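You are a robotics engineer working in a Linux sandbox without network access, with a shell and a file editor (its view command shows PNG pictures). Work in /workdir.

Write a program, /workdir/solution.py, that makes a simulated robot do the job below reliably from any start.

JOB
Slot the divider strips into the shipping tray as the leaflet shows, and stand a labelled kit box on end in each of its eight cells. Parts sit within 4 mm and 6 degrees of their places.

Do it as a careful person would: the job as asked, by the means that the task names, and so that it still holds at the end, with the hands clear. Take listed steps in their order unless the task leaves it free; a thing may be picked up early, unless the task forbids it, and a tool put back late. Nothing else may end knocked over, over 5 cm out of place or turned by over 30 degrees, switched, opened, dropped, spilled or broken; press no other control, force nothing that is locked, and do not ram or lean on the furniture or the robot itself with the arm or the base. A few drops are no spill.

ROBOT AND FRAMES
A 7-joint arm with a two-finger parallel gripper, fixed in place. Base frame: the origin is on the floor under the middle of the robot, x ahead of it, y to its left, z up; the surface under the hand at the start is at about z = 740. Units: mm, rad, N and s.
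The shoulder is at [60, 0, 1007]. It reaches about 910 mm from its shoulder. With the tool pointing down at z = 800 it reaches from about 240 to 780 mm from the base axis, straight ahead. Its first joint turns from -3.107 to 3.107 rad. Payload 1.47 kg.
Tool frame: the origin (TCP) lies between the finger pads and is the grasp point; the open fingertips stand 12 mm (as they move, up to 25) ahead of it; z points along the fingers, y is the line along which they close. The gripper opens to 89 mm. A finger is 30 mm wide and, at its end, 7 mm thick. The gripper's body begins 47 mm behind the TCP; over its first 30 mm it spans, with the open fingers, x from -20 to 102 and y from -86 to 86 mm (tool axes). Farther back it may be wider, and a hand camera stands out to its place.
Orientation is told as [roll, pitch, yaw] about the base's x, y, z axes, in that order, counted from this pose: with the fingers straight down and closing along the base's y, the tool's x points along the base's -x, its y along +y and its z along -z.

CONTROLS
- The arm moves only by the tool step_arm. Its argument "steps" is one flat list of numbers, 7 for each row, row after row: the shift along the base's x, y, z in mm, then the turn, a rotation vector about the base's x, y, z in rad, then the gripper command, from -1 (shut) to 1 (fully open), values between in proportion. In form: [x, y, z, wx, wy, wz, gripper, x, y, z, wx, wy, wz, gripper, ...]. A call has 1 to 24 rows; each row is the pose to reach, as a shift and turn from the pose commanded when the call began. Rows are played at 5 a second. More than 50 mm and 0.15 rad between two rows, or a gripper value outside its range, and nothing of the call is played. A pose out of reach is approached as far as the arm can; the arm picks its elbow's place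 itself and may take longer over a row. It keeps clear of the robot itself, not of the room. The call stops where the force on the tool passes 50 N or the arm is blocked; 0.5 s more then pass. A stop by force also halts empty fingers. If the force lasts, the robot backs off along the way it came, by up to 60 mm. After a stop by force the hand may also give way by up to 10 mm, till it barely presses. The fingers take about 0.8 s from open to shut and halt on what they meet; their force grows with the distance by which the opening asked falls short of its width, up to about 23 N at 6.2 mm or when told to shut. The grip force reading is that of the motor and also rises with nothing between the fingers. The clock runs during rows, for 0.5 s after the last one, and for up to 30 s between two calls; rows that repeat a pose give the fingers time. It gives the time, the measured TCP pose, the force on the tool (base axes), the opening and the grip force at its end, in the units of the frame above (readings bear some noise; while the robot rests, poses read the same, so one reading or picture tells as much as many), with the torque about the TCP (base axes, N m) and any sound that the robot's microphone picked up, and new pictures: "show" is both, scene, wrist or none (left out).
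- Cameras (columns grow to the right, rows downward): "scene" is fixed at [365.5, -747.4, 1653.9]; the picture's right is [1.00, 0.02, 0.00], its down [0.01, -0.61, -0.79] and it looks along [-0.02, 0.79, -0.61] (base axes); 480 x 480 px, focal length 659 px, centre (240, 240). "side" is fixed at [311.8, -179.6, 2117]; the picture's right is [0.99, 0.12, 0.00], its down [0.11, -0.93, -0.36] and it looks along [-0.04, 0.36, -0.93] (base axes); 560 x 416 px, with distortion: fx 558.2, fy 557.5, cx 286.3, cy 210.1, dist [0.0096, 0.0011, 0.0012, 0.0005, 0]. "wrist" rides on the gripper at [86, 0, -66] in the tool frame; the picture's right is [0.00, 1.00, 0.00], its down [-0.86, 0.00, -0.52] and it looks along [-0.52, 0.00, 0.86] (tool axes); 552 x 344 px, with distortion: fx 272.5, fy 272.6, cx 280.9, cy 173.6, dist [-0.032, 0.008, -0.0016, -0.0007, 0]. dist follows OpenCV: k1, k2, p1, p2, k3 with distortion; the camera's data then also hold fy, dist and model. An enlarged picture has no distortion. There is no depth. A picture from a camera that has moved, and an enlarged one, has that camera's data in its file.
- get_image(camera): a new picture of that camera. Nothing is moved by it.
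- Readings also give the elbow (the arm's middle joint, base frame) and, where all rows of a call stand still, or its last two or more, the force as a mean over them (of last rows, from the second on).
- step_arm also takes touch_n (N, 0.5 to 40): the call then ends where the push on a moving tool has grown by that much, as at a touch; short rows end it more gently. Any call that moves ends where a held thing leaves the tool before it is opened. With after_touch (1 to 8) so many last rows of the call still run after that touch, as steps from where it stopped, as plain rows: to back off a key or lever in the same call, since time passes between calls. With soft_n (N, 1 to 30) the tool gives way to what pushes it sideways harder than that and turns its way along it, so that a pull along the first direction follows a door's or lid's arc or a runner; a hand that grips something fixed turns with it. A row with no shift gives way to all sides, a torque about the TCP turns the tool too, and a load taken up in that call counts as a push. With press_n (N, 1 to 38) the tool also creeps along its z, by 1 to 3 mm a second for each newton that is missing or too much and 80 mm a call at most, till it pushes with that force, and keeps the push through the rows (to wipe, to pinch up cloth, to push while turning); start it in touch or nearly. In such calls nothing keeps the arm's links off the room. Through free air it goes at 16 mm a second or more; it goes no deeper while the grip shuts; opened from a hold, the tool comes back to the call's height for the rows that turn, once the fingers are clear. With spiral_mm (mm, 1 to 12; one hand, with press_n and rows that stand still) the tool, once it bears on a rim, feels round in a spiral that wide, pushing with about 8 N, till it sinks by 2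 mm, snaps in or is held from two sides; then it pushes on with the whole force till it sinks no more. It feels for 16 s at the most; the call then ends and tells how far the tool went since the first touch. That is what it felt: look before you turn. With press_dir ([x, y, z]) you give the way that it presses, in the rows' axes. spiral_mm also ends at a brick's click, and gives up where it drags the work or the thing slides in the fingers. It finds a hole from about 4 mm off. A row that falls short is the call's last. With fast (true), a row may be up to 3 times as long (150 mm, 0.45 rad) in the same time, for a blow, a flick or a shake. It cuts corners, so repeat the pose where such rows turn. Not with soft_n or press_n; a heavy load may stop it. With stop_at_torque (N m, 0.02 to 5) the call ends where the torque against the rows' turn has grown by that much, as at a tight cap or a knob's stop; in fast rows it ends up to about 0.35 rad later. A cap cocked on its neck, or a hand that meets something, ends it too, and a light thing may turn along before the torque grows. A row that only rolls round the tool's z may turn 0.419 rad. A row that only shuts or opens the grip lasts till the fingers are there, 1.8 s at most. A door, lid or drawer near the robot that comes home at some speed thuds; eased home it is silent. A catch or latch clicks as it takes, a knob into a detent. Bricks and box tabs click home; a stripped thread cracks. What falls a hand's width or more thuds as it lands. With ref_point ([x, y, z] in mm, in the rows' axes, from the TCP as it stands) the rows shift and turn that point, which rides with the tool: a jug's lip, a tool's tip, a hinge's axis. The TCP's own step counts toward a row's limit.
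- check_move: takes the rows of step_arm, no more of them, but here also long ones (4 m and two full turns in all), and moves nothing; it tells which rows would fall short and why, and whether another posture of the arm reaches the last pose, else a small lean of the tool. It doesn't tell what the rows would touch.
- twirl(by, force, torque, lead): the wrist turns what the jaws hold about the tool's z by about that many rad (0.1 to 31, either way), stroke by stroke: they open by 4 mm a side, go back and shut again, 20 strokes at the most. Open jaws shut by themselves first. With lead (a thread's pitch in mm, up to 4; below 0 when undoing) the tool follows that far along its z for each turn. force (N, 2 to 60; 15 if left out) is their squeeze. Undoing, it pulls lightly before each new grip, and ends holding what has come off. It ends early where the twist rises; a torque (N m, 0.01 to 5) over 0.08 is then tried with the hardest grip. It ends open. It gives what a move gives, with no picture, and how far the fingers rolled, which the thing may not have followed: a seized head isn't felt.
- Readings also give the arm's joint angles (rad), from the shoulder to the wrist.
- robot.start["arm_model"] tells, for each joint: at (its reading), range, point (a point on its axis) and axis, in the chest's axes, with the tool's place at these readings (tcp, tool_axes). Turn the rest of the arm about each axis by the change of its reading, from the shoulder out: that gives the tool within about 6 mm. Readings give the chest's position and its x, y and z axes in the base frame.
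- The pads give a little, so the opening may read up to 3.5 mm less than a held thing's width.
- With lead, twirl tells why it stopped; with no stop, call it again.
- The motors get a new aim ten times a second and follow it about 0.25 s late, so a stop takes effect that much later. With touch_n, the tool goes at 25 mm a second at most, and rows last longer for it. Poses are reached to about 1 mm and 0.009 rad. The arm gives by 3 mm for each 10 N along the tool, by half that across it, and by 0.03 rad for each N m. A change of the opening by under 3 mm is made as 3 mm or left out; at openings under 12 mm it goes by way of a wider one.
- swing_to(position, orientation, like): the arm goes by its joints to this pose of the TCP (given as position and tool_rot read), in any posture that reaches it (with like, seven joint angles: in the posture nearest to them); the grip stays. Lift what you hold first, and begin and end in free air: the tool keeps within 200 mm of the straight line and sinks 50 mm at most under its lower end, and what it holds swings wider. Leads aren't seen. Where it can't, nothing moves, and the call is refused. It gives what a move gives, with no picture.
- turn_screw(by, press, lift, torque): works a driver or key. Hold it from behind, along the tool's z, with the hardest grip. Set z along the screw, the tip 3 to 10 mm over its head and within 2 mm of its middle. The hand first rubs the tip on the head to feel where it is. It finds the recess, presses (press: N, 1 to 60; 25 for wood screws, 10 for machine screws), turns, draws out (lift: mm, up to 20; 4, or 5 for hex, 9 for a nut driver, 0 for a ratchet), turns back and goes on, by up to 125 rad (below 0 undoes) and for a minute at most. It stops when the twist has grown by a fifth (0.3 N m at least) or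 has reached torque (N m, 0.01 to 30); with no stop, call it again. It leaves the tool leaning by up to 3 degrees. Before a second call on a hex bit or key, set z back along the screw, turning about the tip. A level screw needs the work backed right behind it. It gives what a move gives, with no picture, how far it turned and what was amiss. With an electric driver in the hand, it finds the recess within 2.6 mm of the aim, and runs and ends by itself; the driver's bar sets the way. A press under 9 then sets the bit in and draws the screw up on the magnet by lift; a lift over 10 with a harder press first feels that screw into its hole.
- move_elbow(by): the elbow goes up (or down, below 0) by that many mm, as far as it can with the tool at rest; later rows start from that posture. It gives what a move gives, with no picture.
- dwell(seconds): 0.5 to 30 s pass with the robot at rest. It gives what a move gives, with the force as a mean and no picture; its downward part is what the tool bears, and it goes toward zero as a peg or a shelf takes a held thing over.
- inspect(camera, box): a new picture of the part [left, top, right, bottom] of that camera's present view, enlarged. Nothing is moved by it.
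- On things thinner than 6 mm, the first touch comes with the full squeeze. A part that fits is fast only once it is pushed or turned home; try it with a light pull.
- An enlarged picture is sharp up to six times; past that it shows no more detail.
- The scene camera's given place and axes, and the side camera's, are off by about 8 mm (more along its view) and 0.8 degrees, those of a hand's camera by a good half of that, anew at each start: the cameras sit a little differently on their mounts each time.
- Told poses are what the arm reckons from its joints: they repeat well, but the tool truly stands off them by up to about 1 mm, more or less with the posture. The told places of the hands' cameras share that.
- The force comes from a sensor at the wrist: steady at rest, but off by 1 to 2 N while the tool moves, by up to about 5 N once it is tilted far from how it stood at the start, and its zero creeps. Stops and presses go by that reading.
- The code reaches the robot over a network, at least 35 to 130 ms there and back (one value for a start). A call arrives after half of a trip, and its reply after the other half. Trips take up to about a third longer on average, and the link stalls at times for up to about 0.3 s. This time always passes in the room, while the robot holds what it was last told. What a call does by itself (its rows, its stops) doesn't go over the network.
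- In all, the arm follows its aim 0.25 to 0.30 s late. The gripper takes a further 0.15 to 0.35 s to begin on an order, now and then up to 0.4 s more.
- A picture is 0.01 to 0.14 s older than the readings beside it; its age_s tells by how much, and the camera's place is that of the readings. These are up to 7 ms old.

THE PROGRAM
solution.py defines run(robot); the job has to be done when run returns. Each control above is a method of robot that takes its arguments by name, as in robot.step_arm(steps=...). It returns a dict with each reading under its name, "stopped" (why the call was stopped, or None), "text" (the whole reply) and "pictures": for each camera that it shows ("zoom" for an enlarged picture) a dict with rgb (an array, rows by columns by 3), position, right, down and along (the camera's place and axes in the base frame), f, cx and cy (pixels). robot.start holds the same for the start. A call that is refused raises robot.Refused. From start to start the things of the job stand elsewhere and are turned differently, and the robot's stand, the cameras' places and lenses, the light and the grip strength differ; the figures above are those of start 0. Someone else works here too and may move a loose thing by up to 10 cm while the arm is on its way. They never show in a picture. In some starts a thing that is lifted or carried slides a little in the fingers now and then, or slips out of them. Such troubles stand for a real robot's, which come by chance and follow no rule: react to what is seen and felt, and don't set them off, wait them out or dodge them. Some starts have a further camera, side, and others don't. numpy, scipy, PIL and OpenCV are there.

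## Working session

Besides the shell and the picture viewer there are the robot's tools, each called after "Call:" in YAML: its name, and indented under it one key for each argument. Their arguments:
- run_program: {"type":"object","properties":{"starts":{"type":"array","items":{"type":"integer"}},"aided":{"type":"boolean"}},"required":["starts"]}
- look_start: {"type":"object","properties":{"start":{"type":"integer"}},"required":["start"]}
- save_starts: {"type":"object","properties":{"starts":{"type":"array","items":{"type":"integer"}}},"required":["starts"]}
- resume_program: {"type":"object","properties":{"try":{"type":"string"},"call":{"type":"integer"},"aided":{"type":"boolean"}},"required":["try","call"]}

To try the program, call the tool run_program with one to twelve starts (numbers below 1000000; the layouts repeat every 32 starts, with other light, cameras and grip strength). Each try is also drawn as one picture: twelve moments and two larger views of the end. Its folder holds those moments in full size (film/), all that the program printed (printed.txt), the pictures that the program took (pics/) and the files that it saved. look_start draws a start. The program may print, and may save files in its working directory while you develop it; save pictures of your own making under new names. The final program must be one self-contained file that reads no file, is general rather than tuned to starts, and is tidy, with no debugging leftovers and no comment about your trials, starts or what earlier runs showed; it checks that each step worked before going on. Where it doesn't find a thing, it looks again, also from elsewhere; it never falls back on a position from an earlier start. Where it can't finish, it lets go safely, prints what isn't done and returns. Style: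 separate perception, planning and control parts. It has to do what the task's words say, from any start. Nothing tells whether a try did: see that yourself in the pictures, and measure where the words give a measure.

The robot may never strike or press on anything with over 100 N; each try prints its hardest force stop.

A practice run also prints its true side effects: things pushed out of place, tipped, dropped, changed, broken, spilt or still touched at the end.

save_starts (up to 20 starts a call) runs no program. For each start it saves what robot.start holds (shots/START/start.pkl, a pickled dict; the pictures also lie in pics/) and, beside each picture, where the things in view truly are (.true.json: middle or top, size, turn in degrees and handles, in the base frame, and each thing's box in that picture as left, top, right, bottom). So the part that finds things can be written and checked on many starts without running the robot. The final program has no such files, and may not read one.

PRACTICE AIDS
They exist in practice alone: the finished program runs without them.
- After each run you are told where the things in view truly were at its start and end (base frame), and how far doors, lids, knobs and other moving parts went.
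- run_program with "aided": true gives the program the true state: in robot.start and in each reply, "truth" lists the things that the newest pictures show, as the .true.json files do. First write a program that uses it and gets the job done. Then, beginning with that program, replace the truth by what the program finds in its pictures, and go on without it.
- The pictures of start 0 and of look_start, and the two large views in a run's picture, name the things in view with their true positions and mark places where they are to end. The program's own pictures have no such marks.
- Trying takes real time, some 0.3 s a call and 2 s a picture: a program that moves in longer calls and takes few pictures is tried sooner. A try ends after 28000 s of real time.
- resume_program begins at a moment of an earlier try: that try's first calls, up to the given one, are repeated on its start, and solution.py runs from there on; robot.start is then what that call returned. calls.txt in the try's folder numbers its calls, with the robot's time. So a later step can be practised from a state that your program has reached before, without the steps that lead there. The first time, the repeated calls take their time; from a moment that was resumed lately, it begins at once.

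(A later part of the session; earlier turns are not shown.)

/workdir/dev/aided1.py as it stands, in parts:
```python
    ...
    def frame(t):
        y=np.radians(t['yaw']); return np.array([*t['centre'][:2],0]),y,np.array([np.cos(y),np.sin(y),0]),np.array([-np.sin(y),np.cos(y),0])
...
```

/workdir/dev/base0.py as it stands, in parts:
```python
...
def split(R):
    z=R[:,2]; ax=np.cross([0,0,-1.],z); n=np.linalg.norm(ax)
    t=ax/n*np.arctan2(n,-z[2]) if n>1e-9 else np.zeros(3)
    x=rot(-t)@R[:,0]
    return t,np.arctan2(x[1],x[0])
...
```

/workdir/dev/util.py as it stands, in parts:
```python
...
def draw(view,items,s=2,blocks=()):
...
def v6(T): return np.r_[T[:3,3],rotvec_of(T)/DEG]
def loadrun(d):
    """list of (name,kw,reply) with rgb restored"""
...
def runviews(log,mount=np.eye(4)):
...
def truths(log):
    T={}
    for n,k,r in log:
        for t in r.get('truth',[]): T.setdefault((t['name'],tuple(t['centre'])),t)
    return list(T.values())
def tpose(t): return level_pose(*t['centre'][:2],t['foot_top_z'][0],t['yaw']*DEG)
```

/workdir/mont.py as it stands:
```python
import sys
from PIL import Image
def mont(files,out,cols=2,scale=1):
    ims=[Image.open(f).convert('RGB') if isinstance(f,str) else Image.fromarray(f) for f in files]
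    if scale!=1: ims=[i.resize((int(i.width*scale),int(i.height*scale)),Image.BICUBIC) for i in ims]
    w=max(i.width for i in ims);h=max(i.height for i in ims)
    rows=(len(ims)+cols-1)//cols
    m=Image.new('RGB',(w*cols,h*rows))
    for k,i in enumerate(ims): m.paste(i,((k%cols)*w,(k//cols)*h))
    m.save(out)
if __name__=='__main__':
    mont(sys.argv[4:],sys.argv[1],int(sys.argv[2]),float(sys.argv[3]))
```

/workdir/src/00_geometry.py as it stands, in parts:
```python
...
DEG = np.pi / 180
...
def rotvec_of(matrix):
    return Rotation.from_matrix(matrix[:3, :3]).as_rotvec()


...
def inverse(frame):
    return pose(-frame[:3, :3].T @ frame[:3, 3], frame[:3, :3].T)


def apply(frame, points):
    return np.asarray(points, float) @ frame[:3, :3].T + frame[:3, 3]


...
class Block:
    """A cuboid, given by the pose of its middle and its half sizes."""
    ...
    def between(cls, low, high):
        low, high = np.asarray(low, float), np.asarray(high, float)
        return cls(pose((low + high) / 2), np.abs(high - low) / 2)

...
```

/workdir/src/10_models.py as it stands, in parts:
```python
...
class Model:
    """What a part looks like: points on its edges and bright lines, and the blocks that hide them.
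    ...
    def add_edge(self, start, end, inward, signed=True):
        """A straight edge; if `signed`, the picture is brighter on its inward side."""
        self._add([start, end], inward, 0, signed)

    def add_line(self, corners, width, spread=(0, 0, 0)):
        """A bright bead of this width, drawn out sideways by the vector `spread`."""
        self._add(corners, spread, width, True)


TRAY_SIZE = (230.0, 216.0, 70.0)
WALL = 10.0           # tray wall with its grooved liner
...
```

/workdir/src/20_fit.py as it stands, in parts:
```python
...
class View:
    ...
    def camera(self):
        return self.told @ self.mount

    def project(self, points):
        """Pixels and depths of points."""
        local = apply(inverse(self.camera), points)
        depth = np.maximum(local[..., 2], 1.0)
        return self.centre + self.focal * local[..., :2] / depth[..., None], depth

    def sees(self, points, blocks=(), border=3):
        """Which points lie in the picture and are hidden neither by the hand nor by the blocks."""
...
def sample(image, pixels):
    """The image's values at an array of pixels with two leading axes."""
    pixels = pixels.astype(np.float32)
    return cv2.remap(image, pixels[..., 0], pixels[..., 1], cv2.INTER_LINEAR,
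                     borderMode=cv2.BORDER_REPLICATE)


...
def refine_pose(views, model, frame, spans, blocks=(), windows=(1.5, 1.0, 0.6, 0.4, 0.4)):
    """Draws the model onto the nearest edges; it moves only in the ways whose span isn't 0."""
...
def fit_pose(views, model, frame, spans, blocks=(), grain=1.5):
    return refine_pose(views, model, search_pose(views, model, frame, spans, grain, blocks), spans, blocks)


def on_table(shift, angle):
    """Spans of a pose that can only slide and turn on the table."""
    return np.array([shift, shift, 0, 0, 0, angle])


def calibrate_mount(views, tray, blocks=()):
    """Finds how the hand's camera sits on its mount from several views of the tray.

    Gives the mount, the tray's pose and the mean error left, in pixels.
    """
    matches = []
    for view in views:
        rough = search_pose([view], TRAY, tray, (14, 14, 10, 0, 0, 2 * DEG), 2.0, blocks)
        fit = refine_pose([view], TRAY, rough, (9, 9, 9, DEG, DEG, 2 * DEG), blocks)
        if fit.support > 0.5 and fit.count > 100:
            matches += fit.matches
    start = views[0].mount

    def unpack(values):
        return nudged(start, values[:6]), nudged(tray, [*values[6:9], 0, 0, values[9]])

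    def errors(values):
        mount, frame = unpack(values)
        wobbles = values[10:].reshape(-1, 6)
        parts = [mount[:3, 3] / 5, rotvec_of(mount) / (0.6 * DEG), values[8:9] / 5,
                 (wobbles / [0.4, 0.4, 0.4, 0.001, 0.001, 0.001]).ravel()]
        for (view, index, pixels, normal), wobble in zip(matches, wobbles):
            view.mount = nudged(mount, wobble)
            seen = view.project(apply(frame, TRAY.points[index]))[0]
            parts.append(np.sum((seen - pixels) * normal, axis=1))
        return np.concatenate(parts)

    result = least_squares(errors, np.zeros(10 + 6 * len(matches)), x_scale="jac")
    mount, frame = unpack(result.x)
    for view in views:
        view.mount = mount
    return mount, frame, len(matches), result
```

View /workdir/viz/a.png

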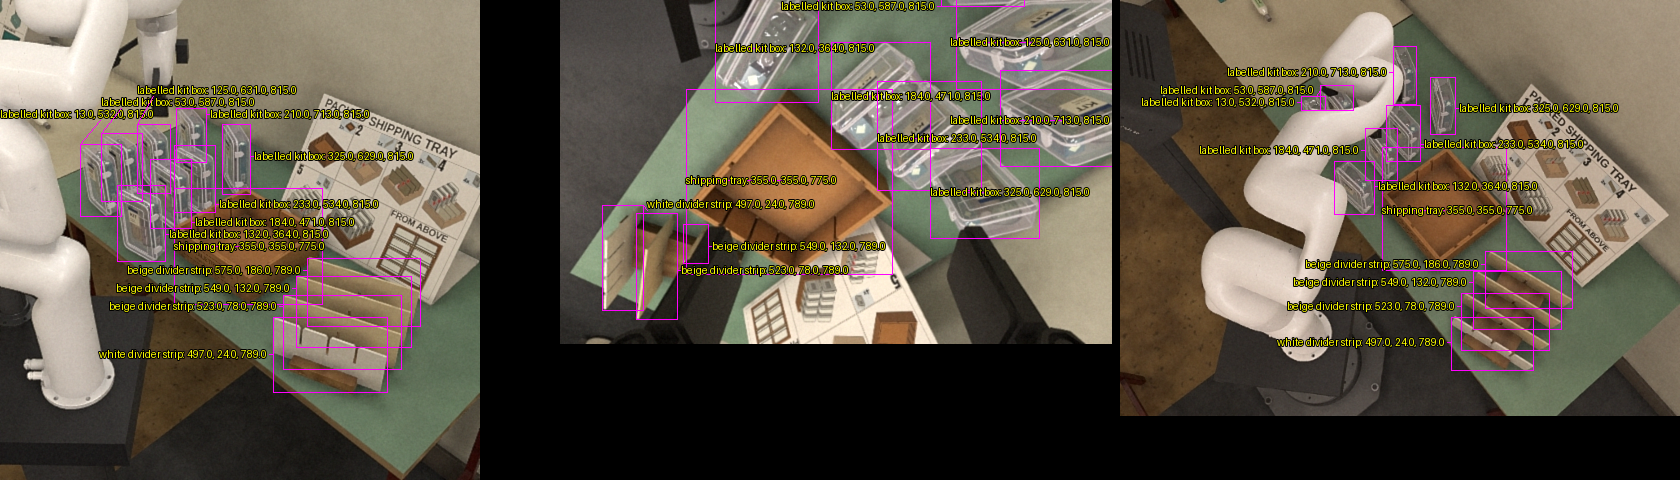

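View /workdir/viz/b.png

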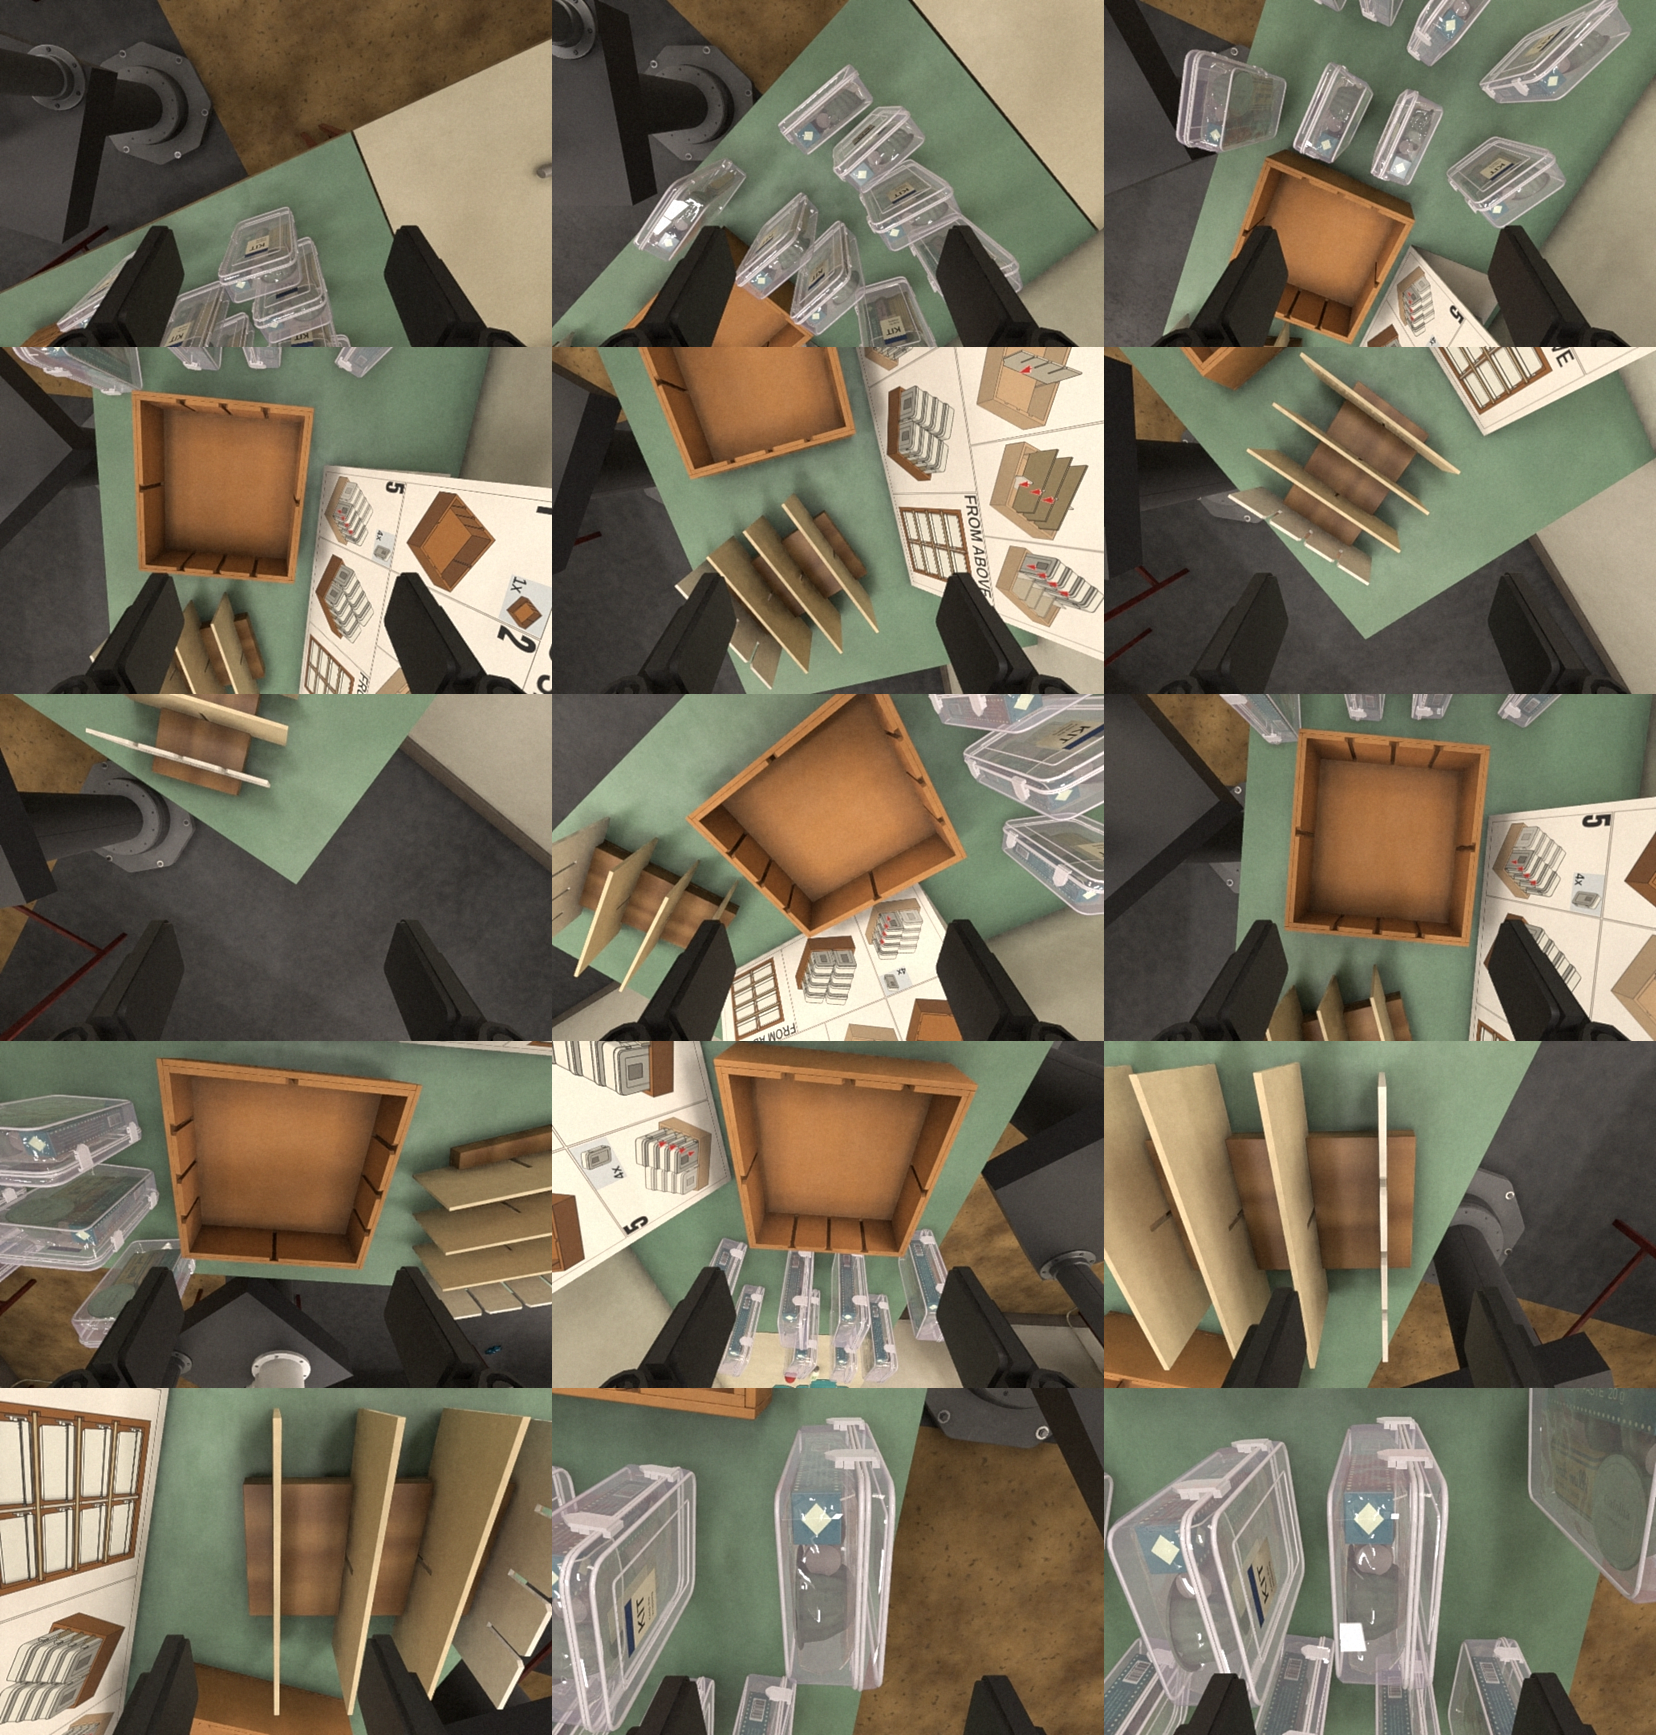

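```bash
cd /workdir && python3 - <<'E'
import re
s=open('src/20_fit.py').read()
s=s.replace('''    Gives the mount, the tray's pose and the mean error left, in pixels.
''','''    Gives the mount and the tray's pose, or None if too few of the views show the tray well.
''')
s=s.replace('''    start = views[0].mount

''','''    if len(matches) < 3:
        return None
    start = views[0].mount

''')
s=s.replace("parts = [mount[:3, 3] / 5, rotvec_of(mount) / (0.6 * DEG), values[8:9] / 5,","parts = [mount[:3, 3] / [5, 5, 8], rotvec_of(mount) / (0.6 * DEG), [(frame[2, 3] - TABLE) / 0.7],")
s=s.replace("    return mount, frame, len(matches), result\n","    return mount, frame\n")
open('src/20_fit.py','w').write(s)
s=open('src/10_models.py').read()
s=s.replace("TRAY_SIZE = (230.0","TABLE = 740.0         # height of the table top\nTRAY_SIZE = (230.0")
open('src/10_models.py','w').write(s)
E
cat > dev/t2.py <<'E'
from util import *
out={}
for s in (0,3,4,5,6,7,8,9,11,13,16):
    log=loadrun(f'006_start{s}');V=runviews(log);TT=truths(log)
    T0=tpose([t for t in TT if 'tray' in t['name']][0]);T=T0
    for it in range(2): m,T=calibrate_mount(V[:11],T)
    print(s,v6(m),v6(inverse(T0)@T))
    out[s]=(m,T)
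pickle.dump(out,open('/workdir/dev/mounts006.pkl','wb'))
E
cd dev; time python3 t2.py; python3 -c "
from util import *
ims=[]
for s,ks in ((0,(14,18)),(4,(13,19))):
    log=loadrun('006_start%d'%s);V=runviews(log)
    ims+=[V[k].rgb.astype(np.uint8) for k in ks]
mont(ims,'/workdir/viz/b.png',2,1.7)
"; ls ../runs/005_start1/pics | grep png | tr '\n' ' '
```

```text
0 [-1.69  1.01 -1.    0.01 -0.02  0.19] [-0.16 -0.39 -0.18  0.    0.   -0.07]
3 [ 0.13 -1.04 -1.86 -0.15  0.55 -0.37] [ 0.19 -0.41 -0.08  0.    0.    0.37]
4 [ 1.51 -1.33 -2.96 -0.18  0.03 -0.56] [ 1.16  1.29 -0.52  0.    0.    0.02]
5 [-2.89 -0.02 10.97 -0.25 -0.43 -0.21] [0.03 0.49 0.01 0.   0.   0.15]
6 [-4.81 -2.17  9.31 -0.13  0.14 -0.43] [ 0.42  0.92 -0.19  0.    0.   -0.53]
7 [-2.84  1.43 -6.66  0.39  0.26 -0.02] [-0.52  0.97 -0.42  0.    0.   -0.33]
8 [ 4.15 -5.52 -8.2   0.07 -0.23  0.24] [ 0.89  0.91 -0.69  0.    0.   -0.44]
9 [ 1.36  3.8  -7.18 -0.1  -0.09 -0.11] [-0.01 -0.48 -0.33  0.    0.   -0.4 ]
11 [-0.23  0.37  3.4   0.19 -0.47 -0.07] [-0.18 -0.06 -0.3   0.    0.    0.04]
13 [ 1.76 -0.18  1.84  0.14  0.15 -0.31] [-0.3   0.42 -0.    0.    0.    0.47]
16 [ 1.18  2.56  2.2   0.23 -0.17  0.24] [ 0.66  0.74 -0.05  0.    0.   -0.46]
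000_scene.png 000_side.png 000_wrist.png 003_wrist.png 006_wrist.png 011_wrist.png 013_wrist.png 015_wrist.png 018_wrist.png 022_wrist.png 026_wrist.png 027_side.png 031_wrist.png 033_wrist.png 038_wrist.png 040_wrist.png 042_wrist.png 045_wrist.png 049_wrist.png 053_wrist.png 054_side.png 058_wrist.png 060_wrist.png 065_wrist.png 067_wrist.png 070_wrist.png 072_wrist.png 076_wrist.png 080_wrist.png 081_side.png 085_wrist.png 087_wrist.png 092_wrist.png 094_wrist.png 097_wrist.png 099_wrist.png 103_wrist.png 107_wrist.png 108_side.png 113_wrist.png 115_wrist.png 120_wrist.png 123_wrist.png 125_wrist.png 128_wrist.png 130_wrist.png 135_wrist.png 136_side.png 139_wrist.png 141_wrist.png 146_wrist.png 149_wrist.png 152_wrist.png 154_wrist.png 156_wrist.png 162_wrist.png 163_side.png 166_wrist.png 169_wrist.png 173_wrist.png 177_wrist.png 179_wrist.png 181_wrist.png 184_wrist.png 189_wrist.png 190_side.png 193_wrist.png 195_wrist.png 200_wrist.png 203_wrist.png 205_wrist.png 207_wrist.png 210_wrist.png 215_wrist.png 216_side.png 221_wrist.png 223_wrist.png 227_wrist.png 230_wrist.png 233_wrist.png 235_wrist.png 237_wrist.png 241_wrist.png 242_side.png 246_wrist.png 248_wrist.png 252_wrist.png 255_wrist.png 258_wrist.png 260_wrist.png 262_wrist.png 267_wrist.png 268_side.png 273_wrist.png 275_wrist.png 279_wrist.png 282_wrist.png 285_wrist.png 287_wrist.png 289_wrist.png 294_wrist.png 295_side.png 299_wrist.png 301_wrist.png 306_wrist.png 309_wrist.png 311_wrist.png 313_wrist.png 315_wrist.png 320_wrist.png 321_side.png 
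real	0m30.190s
user	0m53.712s
sys	0m1.516s
```

View /workdir/viz/b.png

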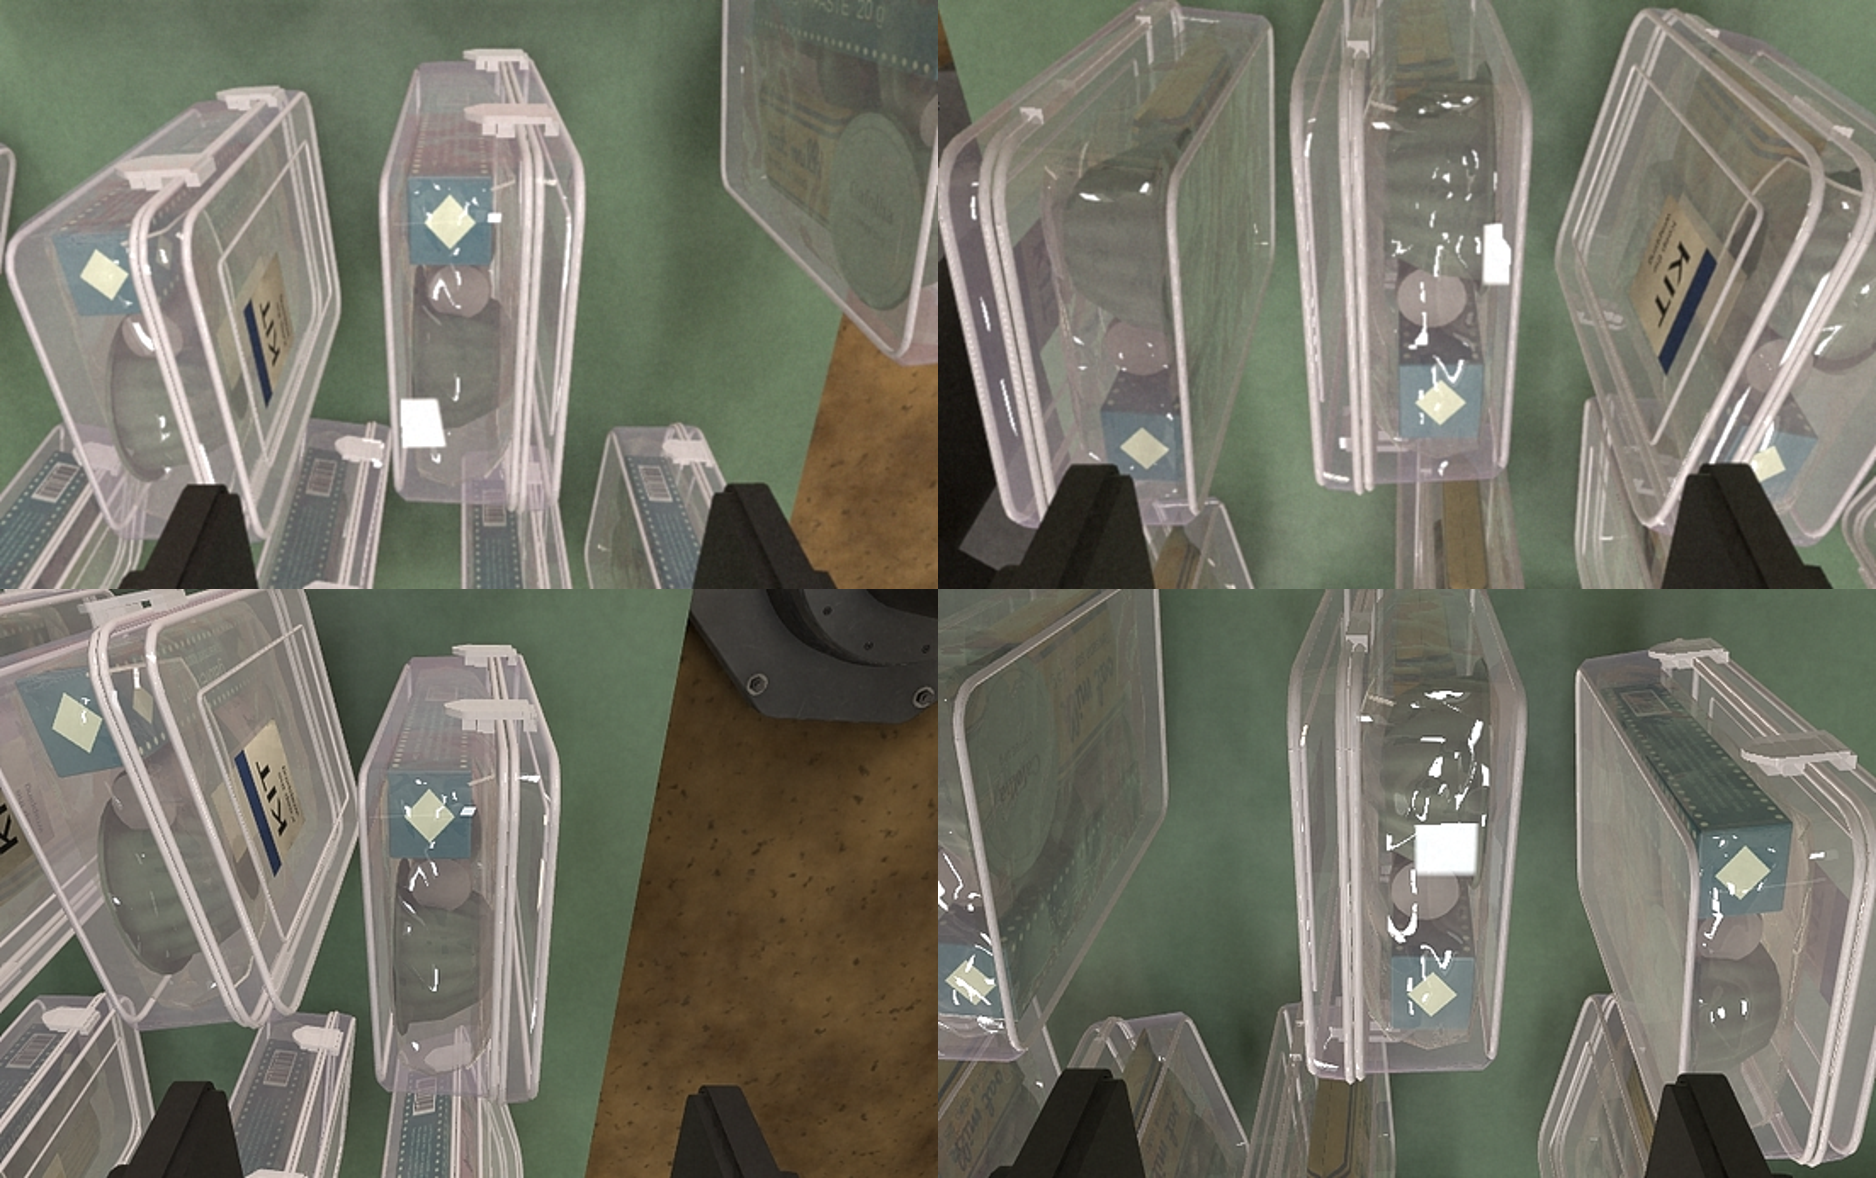

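```bash
cd /workdir/dev && export OMP_NUM_THREADS=1 OPENBLAS_NUM_THREADS=1 && cat >> util.py <<'E'
STARTS=(0,3,4,5,6,7,8,9,11,13,16)
def data006(s):
    m,T=pickle.load(open('/workdir/dev/mounts006.pkl','rb'))[s]
    log=loadrun(f'006_start{s}'); return runviews(log,m),truths(log),T
E
sed -i '1i import os; os.environ["OMP_NUM_THREADS"]=os.environ["OPENBLAS_NUM_THREADS"]="1"' util.py
cat > t3.py <<'E'
from util import *
def ring(y,lo,hi,top,r,H=150):
    pts=[]
    for (cx,cz,a0) in ((hi-r,top-r,0),(lo+r,top-r,90),(lo+r,H-top+r,180),(hi-r,H-top+r,270)):
        for a in (a0+np.linspace(0,90,5))*DEG: pts.append((cx+r*np.cos(a),y,cz+r*np.sin(a)))
    return pts[-3:]+pts[:-7]
def mk(p):
    m=Model('box',(98,42,150),(0.5,0,0.5),4.0)
    m.add_line(ring(*p[0:5]),2.2)
    m.add_line(ring(*p[5:10]),2.2,(0,2.4,0))
    m.add_line(ring(*p[10:15]),2.2)
    y,lo,hi,top=p[15:19]
    m.add_line([(hi,y,150-top),(hi,y,top),(lo,y,top),(lo,y,150-top)],1.2)
    x,y,z,h=p[19:23]; c=np.array([x,y,z]); D=[X,Y,-X,-Y,X]
    for a,b in zip(D,D[1:]): m.add_edge(c+a*h,c+b*h,-(a+b)/2**.5)
    return m
p=np.array([20,-44,41,146,10, -11,-48,45,149,12, -20,-45,42,148,11, -20.5,-32,29,132, 27,5.5,133,6.])
D=[(s,)+data006(s) for s in (0,4,7,9,11,13,16)]
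poses={}
for it in range(4):
    M=mk(p); dP=[(mk(p+1e-3*e).points-M.points)/1e-3 for e in np.eye(len(p))]
    H=np.eye(len(p))*0.01; g=np.zeros(len(p)); offs=[];res=[];sup=[]
    for s,V,TT,T in D:
        for k,t in enumerate(t for t in TT if 'kit' in t['name']):
            T0=tpose(t); F=poses.get((s,k),T0)
            Vs=[v for v in V if v.sees(apply(F,[(0,0,150),(0,0,100)])).all() and np.linalg.norm(v.camera[:2,3]-F[:2,3])<170]
            f=fit_pose(Vs,M,F,on_table(3,2*DEG)) if it==0 else refine_pose(Vs,M,F,on_table(3,2*DEG),windows=(1.0 if it<2 else .6,))
            if it==0: f=refine_pose(Vs,M,f.frame,on_table(3,2*DEG),windows=(1.5,))
            F=poses[s,k]=f.frame; d=v6(inverse(T0)@F); offs.append(d); sup.append(f.support)
            A=[];b=[]
            for v,idx,px,n in f.matches:
                if not len(idx): continue
                P=M.points[idx]; p0=v.project(apply(F,P))[0]
                mv=lambda dd: np.sum((v.project(apply(F,P+.01*dd))[0]-p0)*n,1)/.01
                A.append(np.column_stack([mv(x[idx]) for x in dP]+[mv(X),mv(Y),mv(np.cross(Z,P))])); b.append(np.sum((px-p0)*n,1))
            A=np.vstack(A);b=np.concatenate(b);res.append(b.std())
            N=A.T@A; r=A.T@b; n=len(p)
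            W=np.array([30,30,1e4]); N[n:,n:]+=np.diag(W); r[n:]-=W*np.array([d[0],d[1],d[5]*DEG])
            K=N[:n,n:]@np.linalg.inv(N[n:,n:]); H+=N[:n,:n]-K@N[n:,:n]; g+=r[:n]-K@r[n:]
    p=p+np.linalg.solve(H,g)*1.2
    print(p,'\n',np.mean(offs,0),np.std(offs,0),np.mean(res),np.mean(sup),np.min(sup))
M=mk(p);ims=[]
for (s,V,TT,T),ks in zip(D,((14,18),(13,19))):
    for k in ks:
        ims.append(draw(V[k],[(M,refine_pose([V[k]],M,poses[s,j],on_table(.01,.0001),windows=(.4,))) for j in range(8)],1.7))
mont(ims,'/workdir/viz/b.png',2)
E
time python3 t3.py
```

```text
[ 20.11 -42.76  40.49 144.71   8.96 -10.42 -47.62  45.62 149.76  13.45 -19.76 -45.91  43.85 148.16  11.56 -20.22 -31.51  29.55 131.88  28.35   6.77 132.71
   6.11] 
 [ 0.49  0.26  0.    0.    0.   -0.09] [0.77 0.54 0.   0.   0.   0.38] 1.20253618651209 0.731797084278207 0.6021390374331551
[ 20.18 -42.52  40.55 144.84   8.96 -10.3  -47.51  46.   149.8   13.35 -19.69 -46.1   44.19 148.12  11.54 -20.2  -31.51  29.64 131.59  28.42   6.69 132.59
   6.1 ] 
 [ 0.21  0.11  0.    0.    0.   -0.1 ] [0.68 0.55 0.   0.   0.   0.34] 0.8020137363432921 0.6884797638243106 0.5418875927889714
[ 20.16 -42.6   40.53 144.86   8.95 -10.28 -47.56  46.16 149.79  13.47 -19.68 -46.28  44.18 148.13  11.53 -20.21 -31.62  29.53 131.49  28.39   6.71 132.61
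   6.09] 
 [ 0.02  0.03  0.    0.    0.   -0.09] [0.64 0.54 0.   0.   0.   0.33] 0.6051783263829604 0.6340063863716878 0.4419306184012066
[ 20.15 -42.64  40.4  144.85   8.76 -10.31 -47.75  46.07 149.77  13.54 -19.71 -46.34  44.07 148.15  11.33 -20.24 -31.68  29.43 131.55  28.31   6.67 132.65
   6.09] 
 [-0.04 -0.01  0.    0.    0.   -0.09] [0.61 0.54 0.   0.   0.   0.32] 0.594282086149556 0.6462599552421644 0.48265460030165913
real	0m15.724s
user	0m15.286s
sys	0m0.420s
```

View /workdir/viz/b.png

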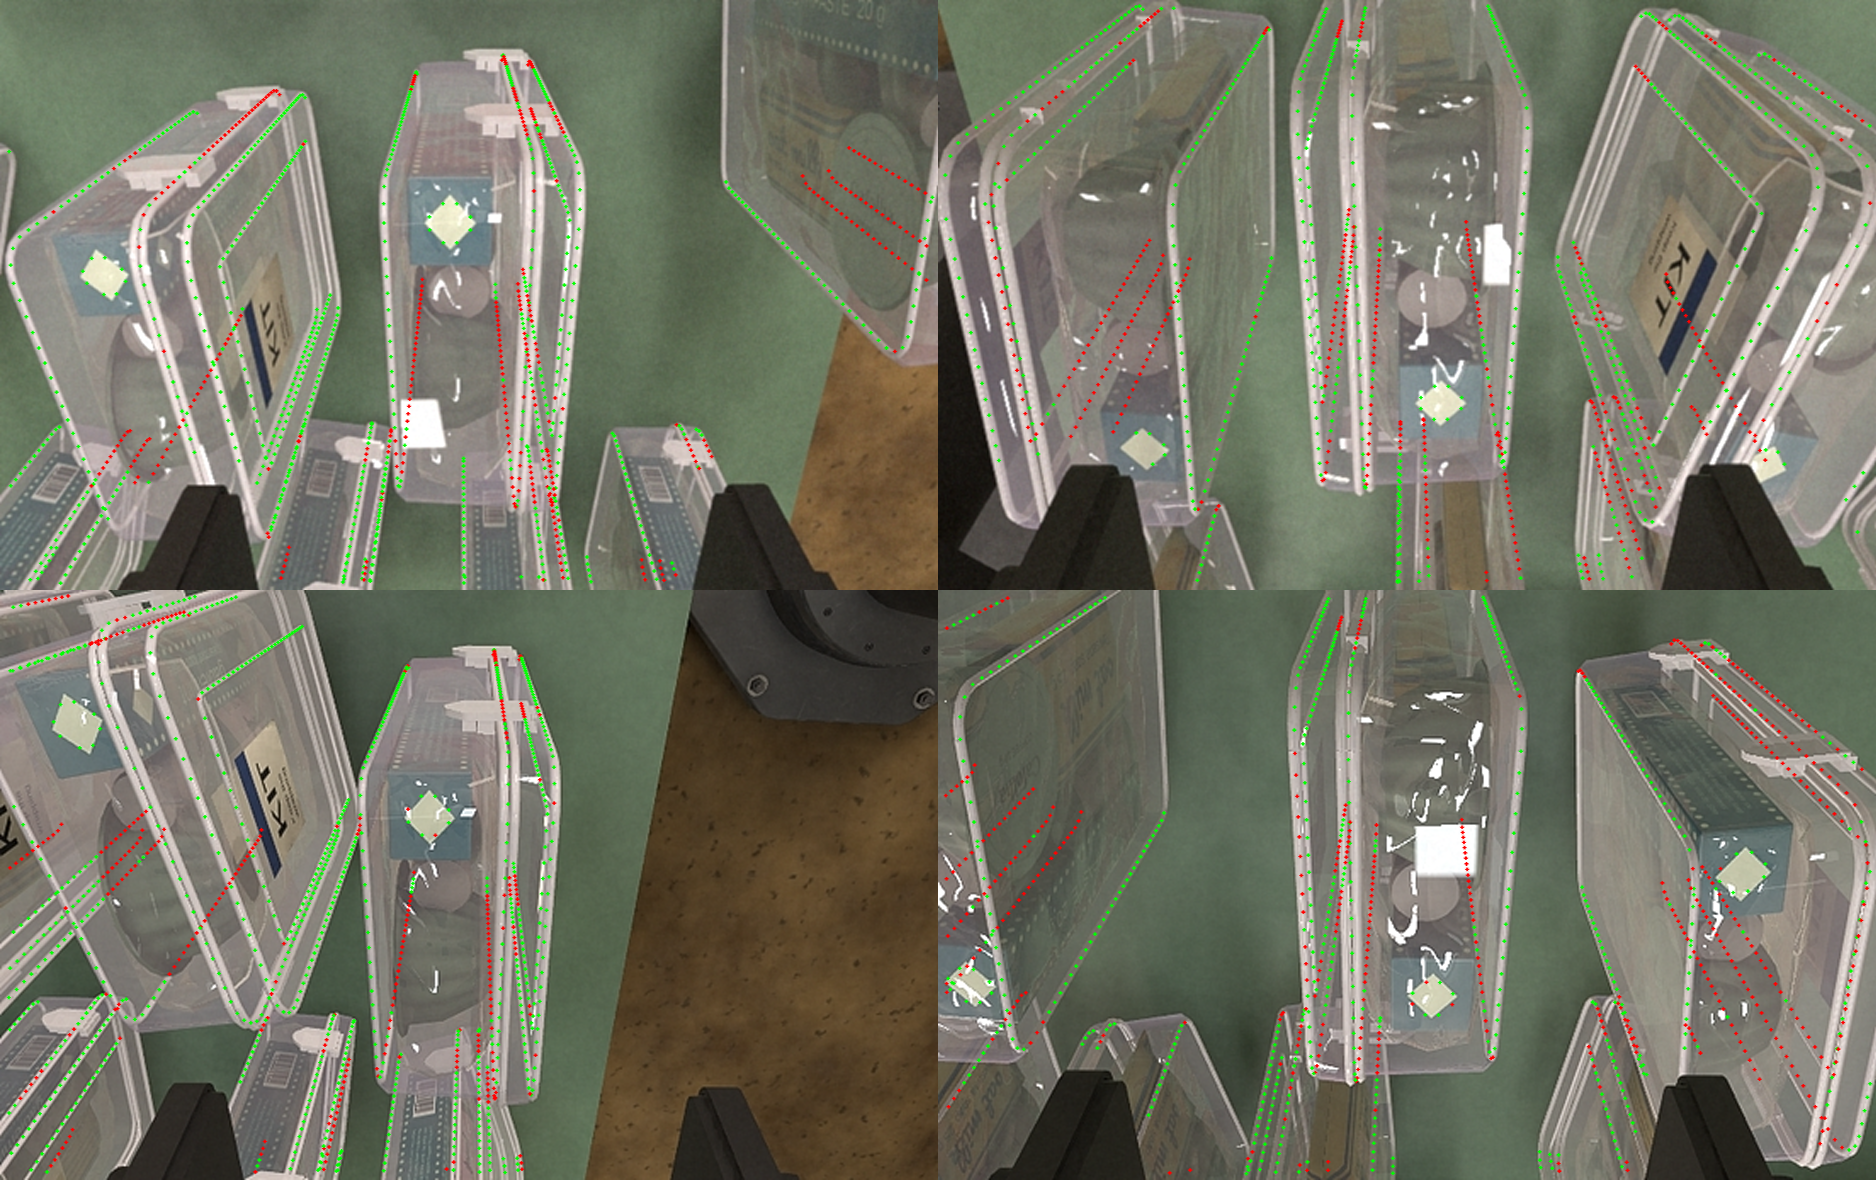

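```bash
cd /workdir/dev && cat > t4.py <<'E'
src=open('t3.py').read().split("p=np.array")[0]; exec(src)
p=np.array([ 20.15,-42.6,40.4,144.85,8.8,-10.3,-47.75,46.1,149.8,13.5,-19.7,-46.3,44.1,148.15,11.4,-20.2,-31.7,29.5,131.5,28.3,6.7,132.6,6.1])
M=mk(p);M.opaque=[Block.between((-40,-17,0),(38,17,131))]
ims=[]
for s in (0,4,7,9):
    V,TT,T=data006(s)
    for k,t in enumerate(t for t in TT if 'kit' in t['name']):
        if k not in (0,1,5): continue
        f=fit_pose([V[13+k]],M,tpose(t),on_table(3,2*DEG)); v=V[13+k]
        yy,xx=np.meshgrid(np.arange(-25,25,.1),np.arange(-20,20,.25))
        zz=np.interp(yy,[-19.7,-10.3,20.15],[148.15,149.8,144.85])
        im=sample(v.rgb,v.project(apply(f.frame,np.dstack([xx,yy,zz])))[0]).astype(np.uint8)
        for y in range(-25,25): im[:(14 if y%5==0 else 6),(y+25)*10]=(255,0,0)
        ims.append(im)
        pr=np.median(im[20:].mean(2),0); d=ndimage.gaussian_filter1d(pr,2,order=1); Y_=yy[0]
        def e(a,b,sg): m=(Y_>a)&(Y_<b); return Y_[m][np.argmax(sg*d[m])]
        print(s,k,round(f.support,2),np.array([e(-23,-19.7,1),e(-19.7,-17,-1),e(-15,-11.5,1),e(-10,-6,-1),e(17,20,1),e(20,23,-1)]))
mont(ims,'/workdir/viz/b.png',3)
E
python3 t4.py; cd ../runs/005_start1/pics; python3 /workdir/mont.py /workdir/viz/a.png 3 1.1 006_wrist.png 013_wrist.png 015_wrist.png 018_wrist.png 026_wrist.png 040_wrist.png 045_wrist.png 097_wrist.png 107_wrist.png 120_wrist.png 123_wrist.png 135_wrist.png 306_wrist.png 309_wrist.png 320_wrist.png
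```

```text
0 0 0.71 [-20.7 -17.4 -12.3  -8.3  19.5  20.9]
0 1 0.68 [-20.8 -17.2 -12.4  -8.3  19.4  20.9]
0 5 0.81 [-20.9 -17.9 -12.4  -8.5  19.4  20.8]
4 0 0.8 [-20.9 -18.  -12.5  -8.4  19.1  20.8]
4 1 0.8 [-20.9 -17.9 -12.5  -8.4  19.2  20.8]
4 5 0.84 [-20.7 -17.5 -12.3  -8.4  19.3  20.9]
7 0 0.82 [-20.9 -17.4 -12.5  -8.4  19.2  20.8]
7 1 0.82 [-20.9 -17.5 -12.6  -8.4  19.1  20.8]
7 5 0.83 [-20.8 -18.  -12.4  -8.4  19.2  20.9]
9 0 0.73 [-20.9 -17.7 -12.4  -8.3  19.3  21. ]
9 1 0.75 [-20.8 -17.8 -12.4  -8.3  19.3  20.9]
9 5 0.76 [-20.8 -17.5 -12.4  -8.4  19.3  20.9]
```

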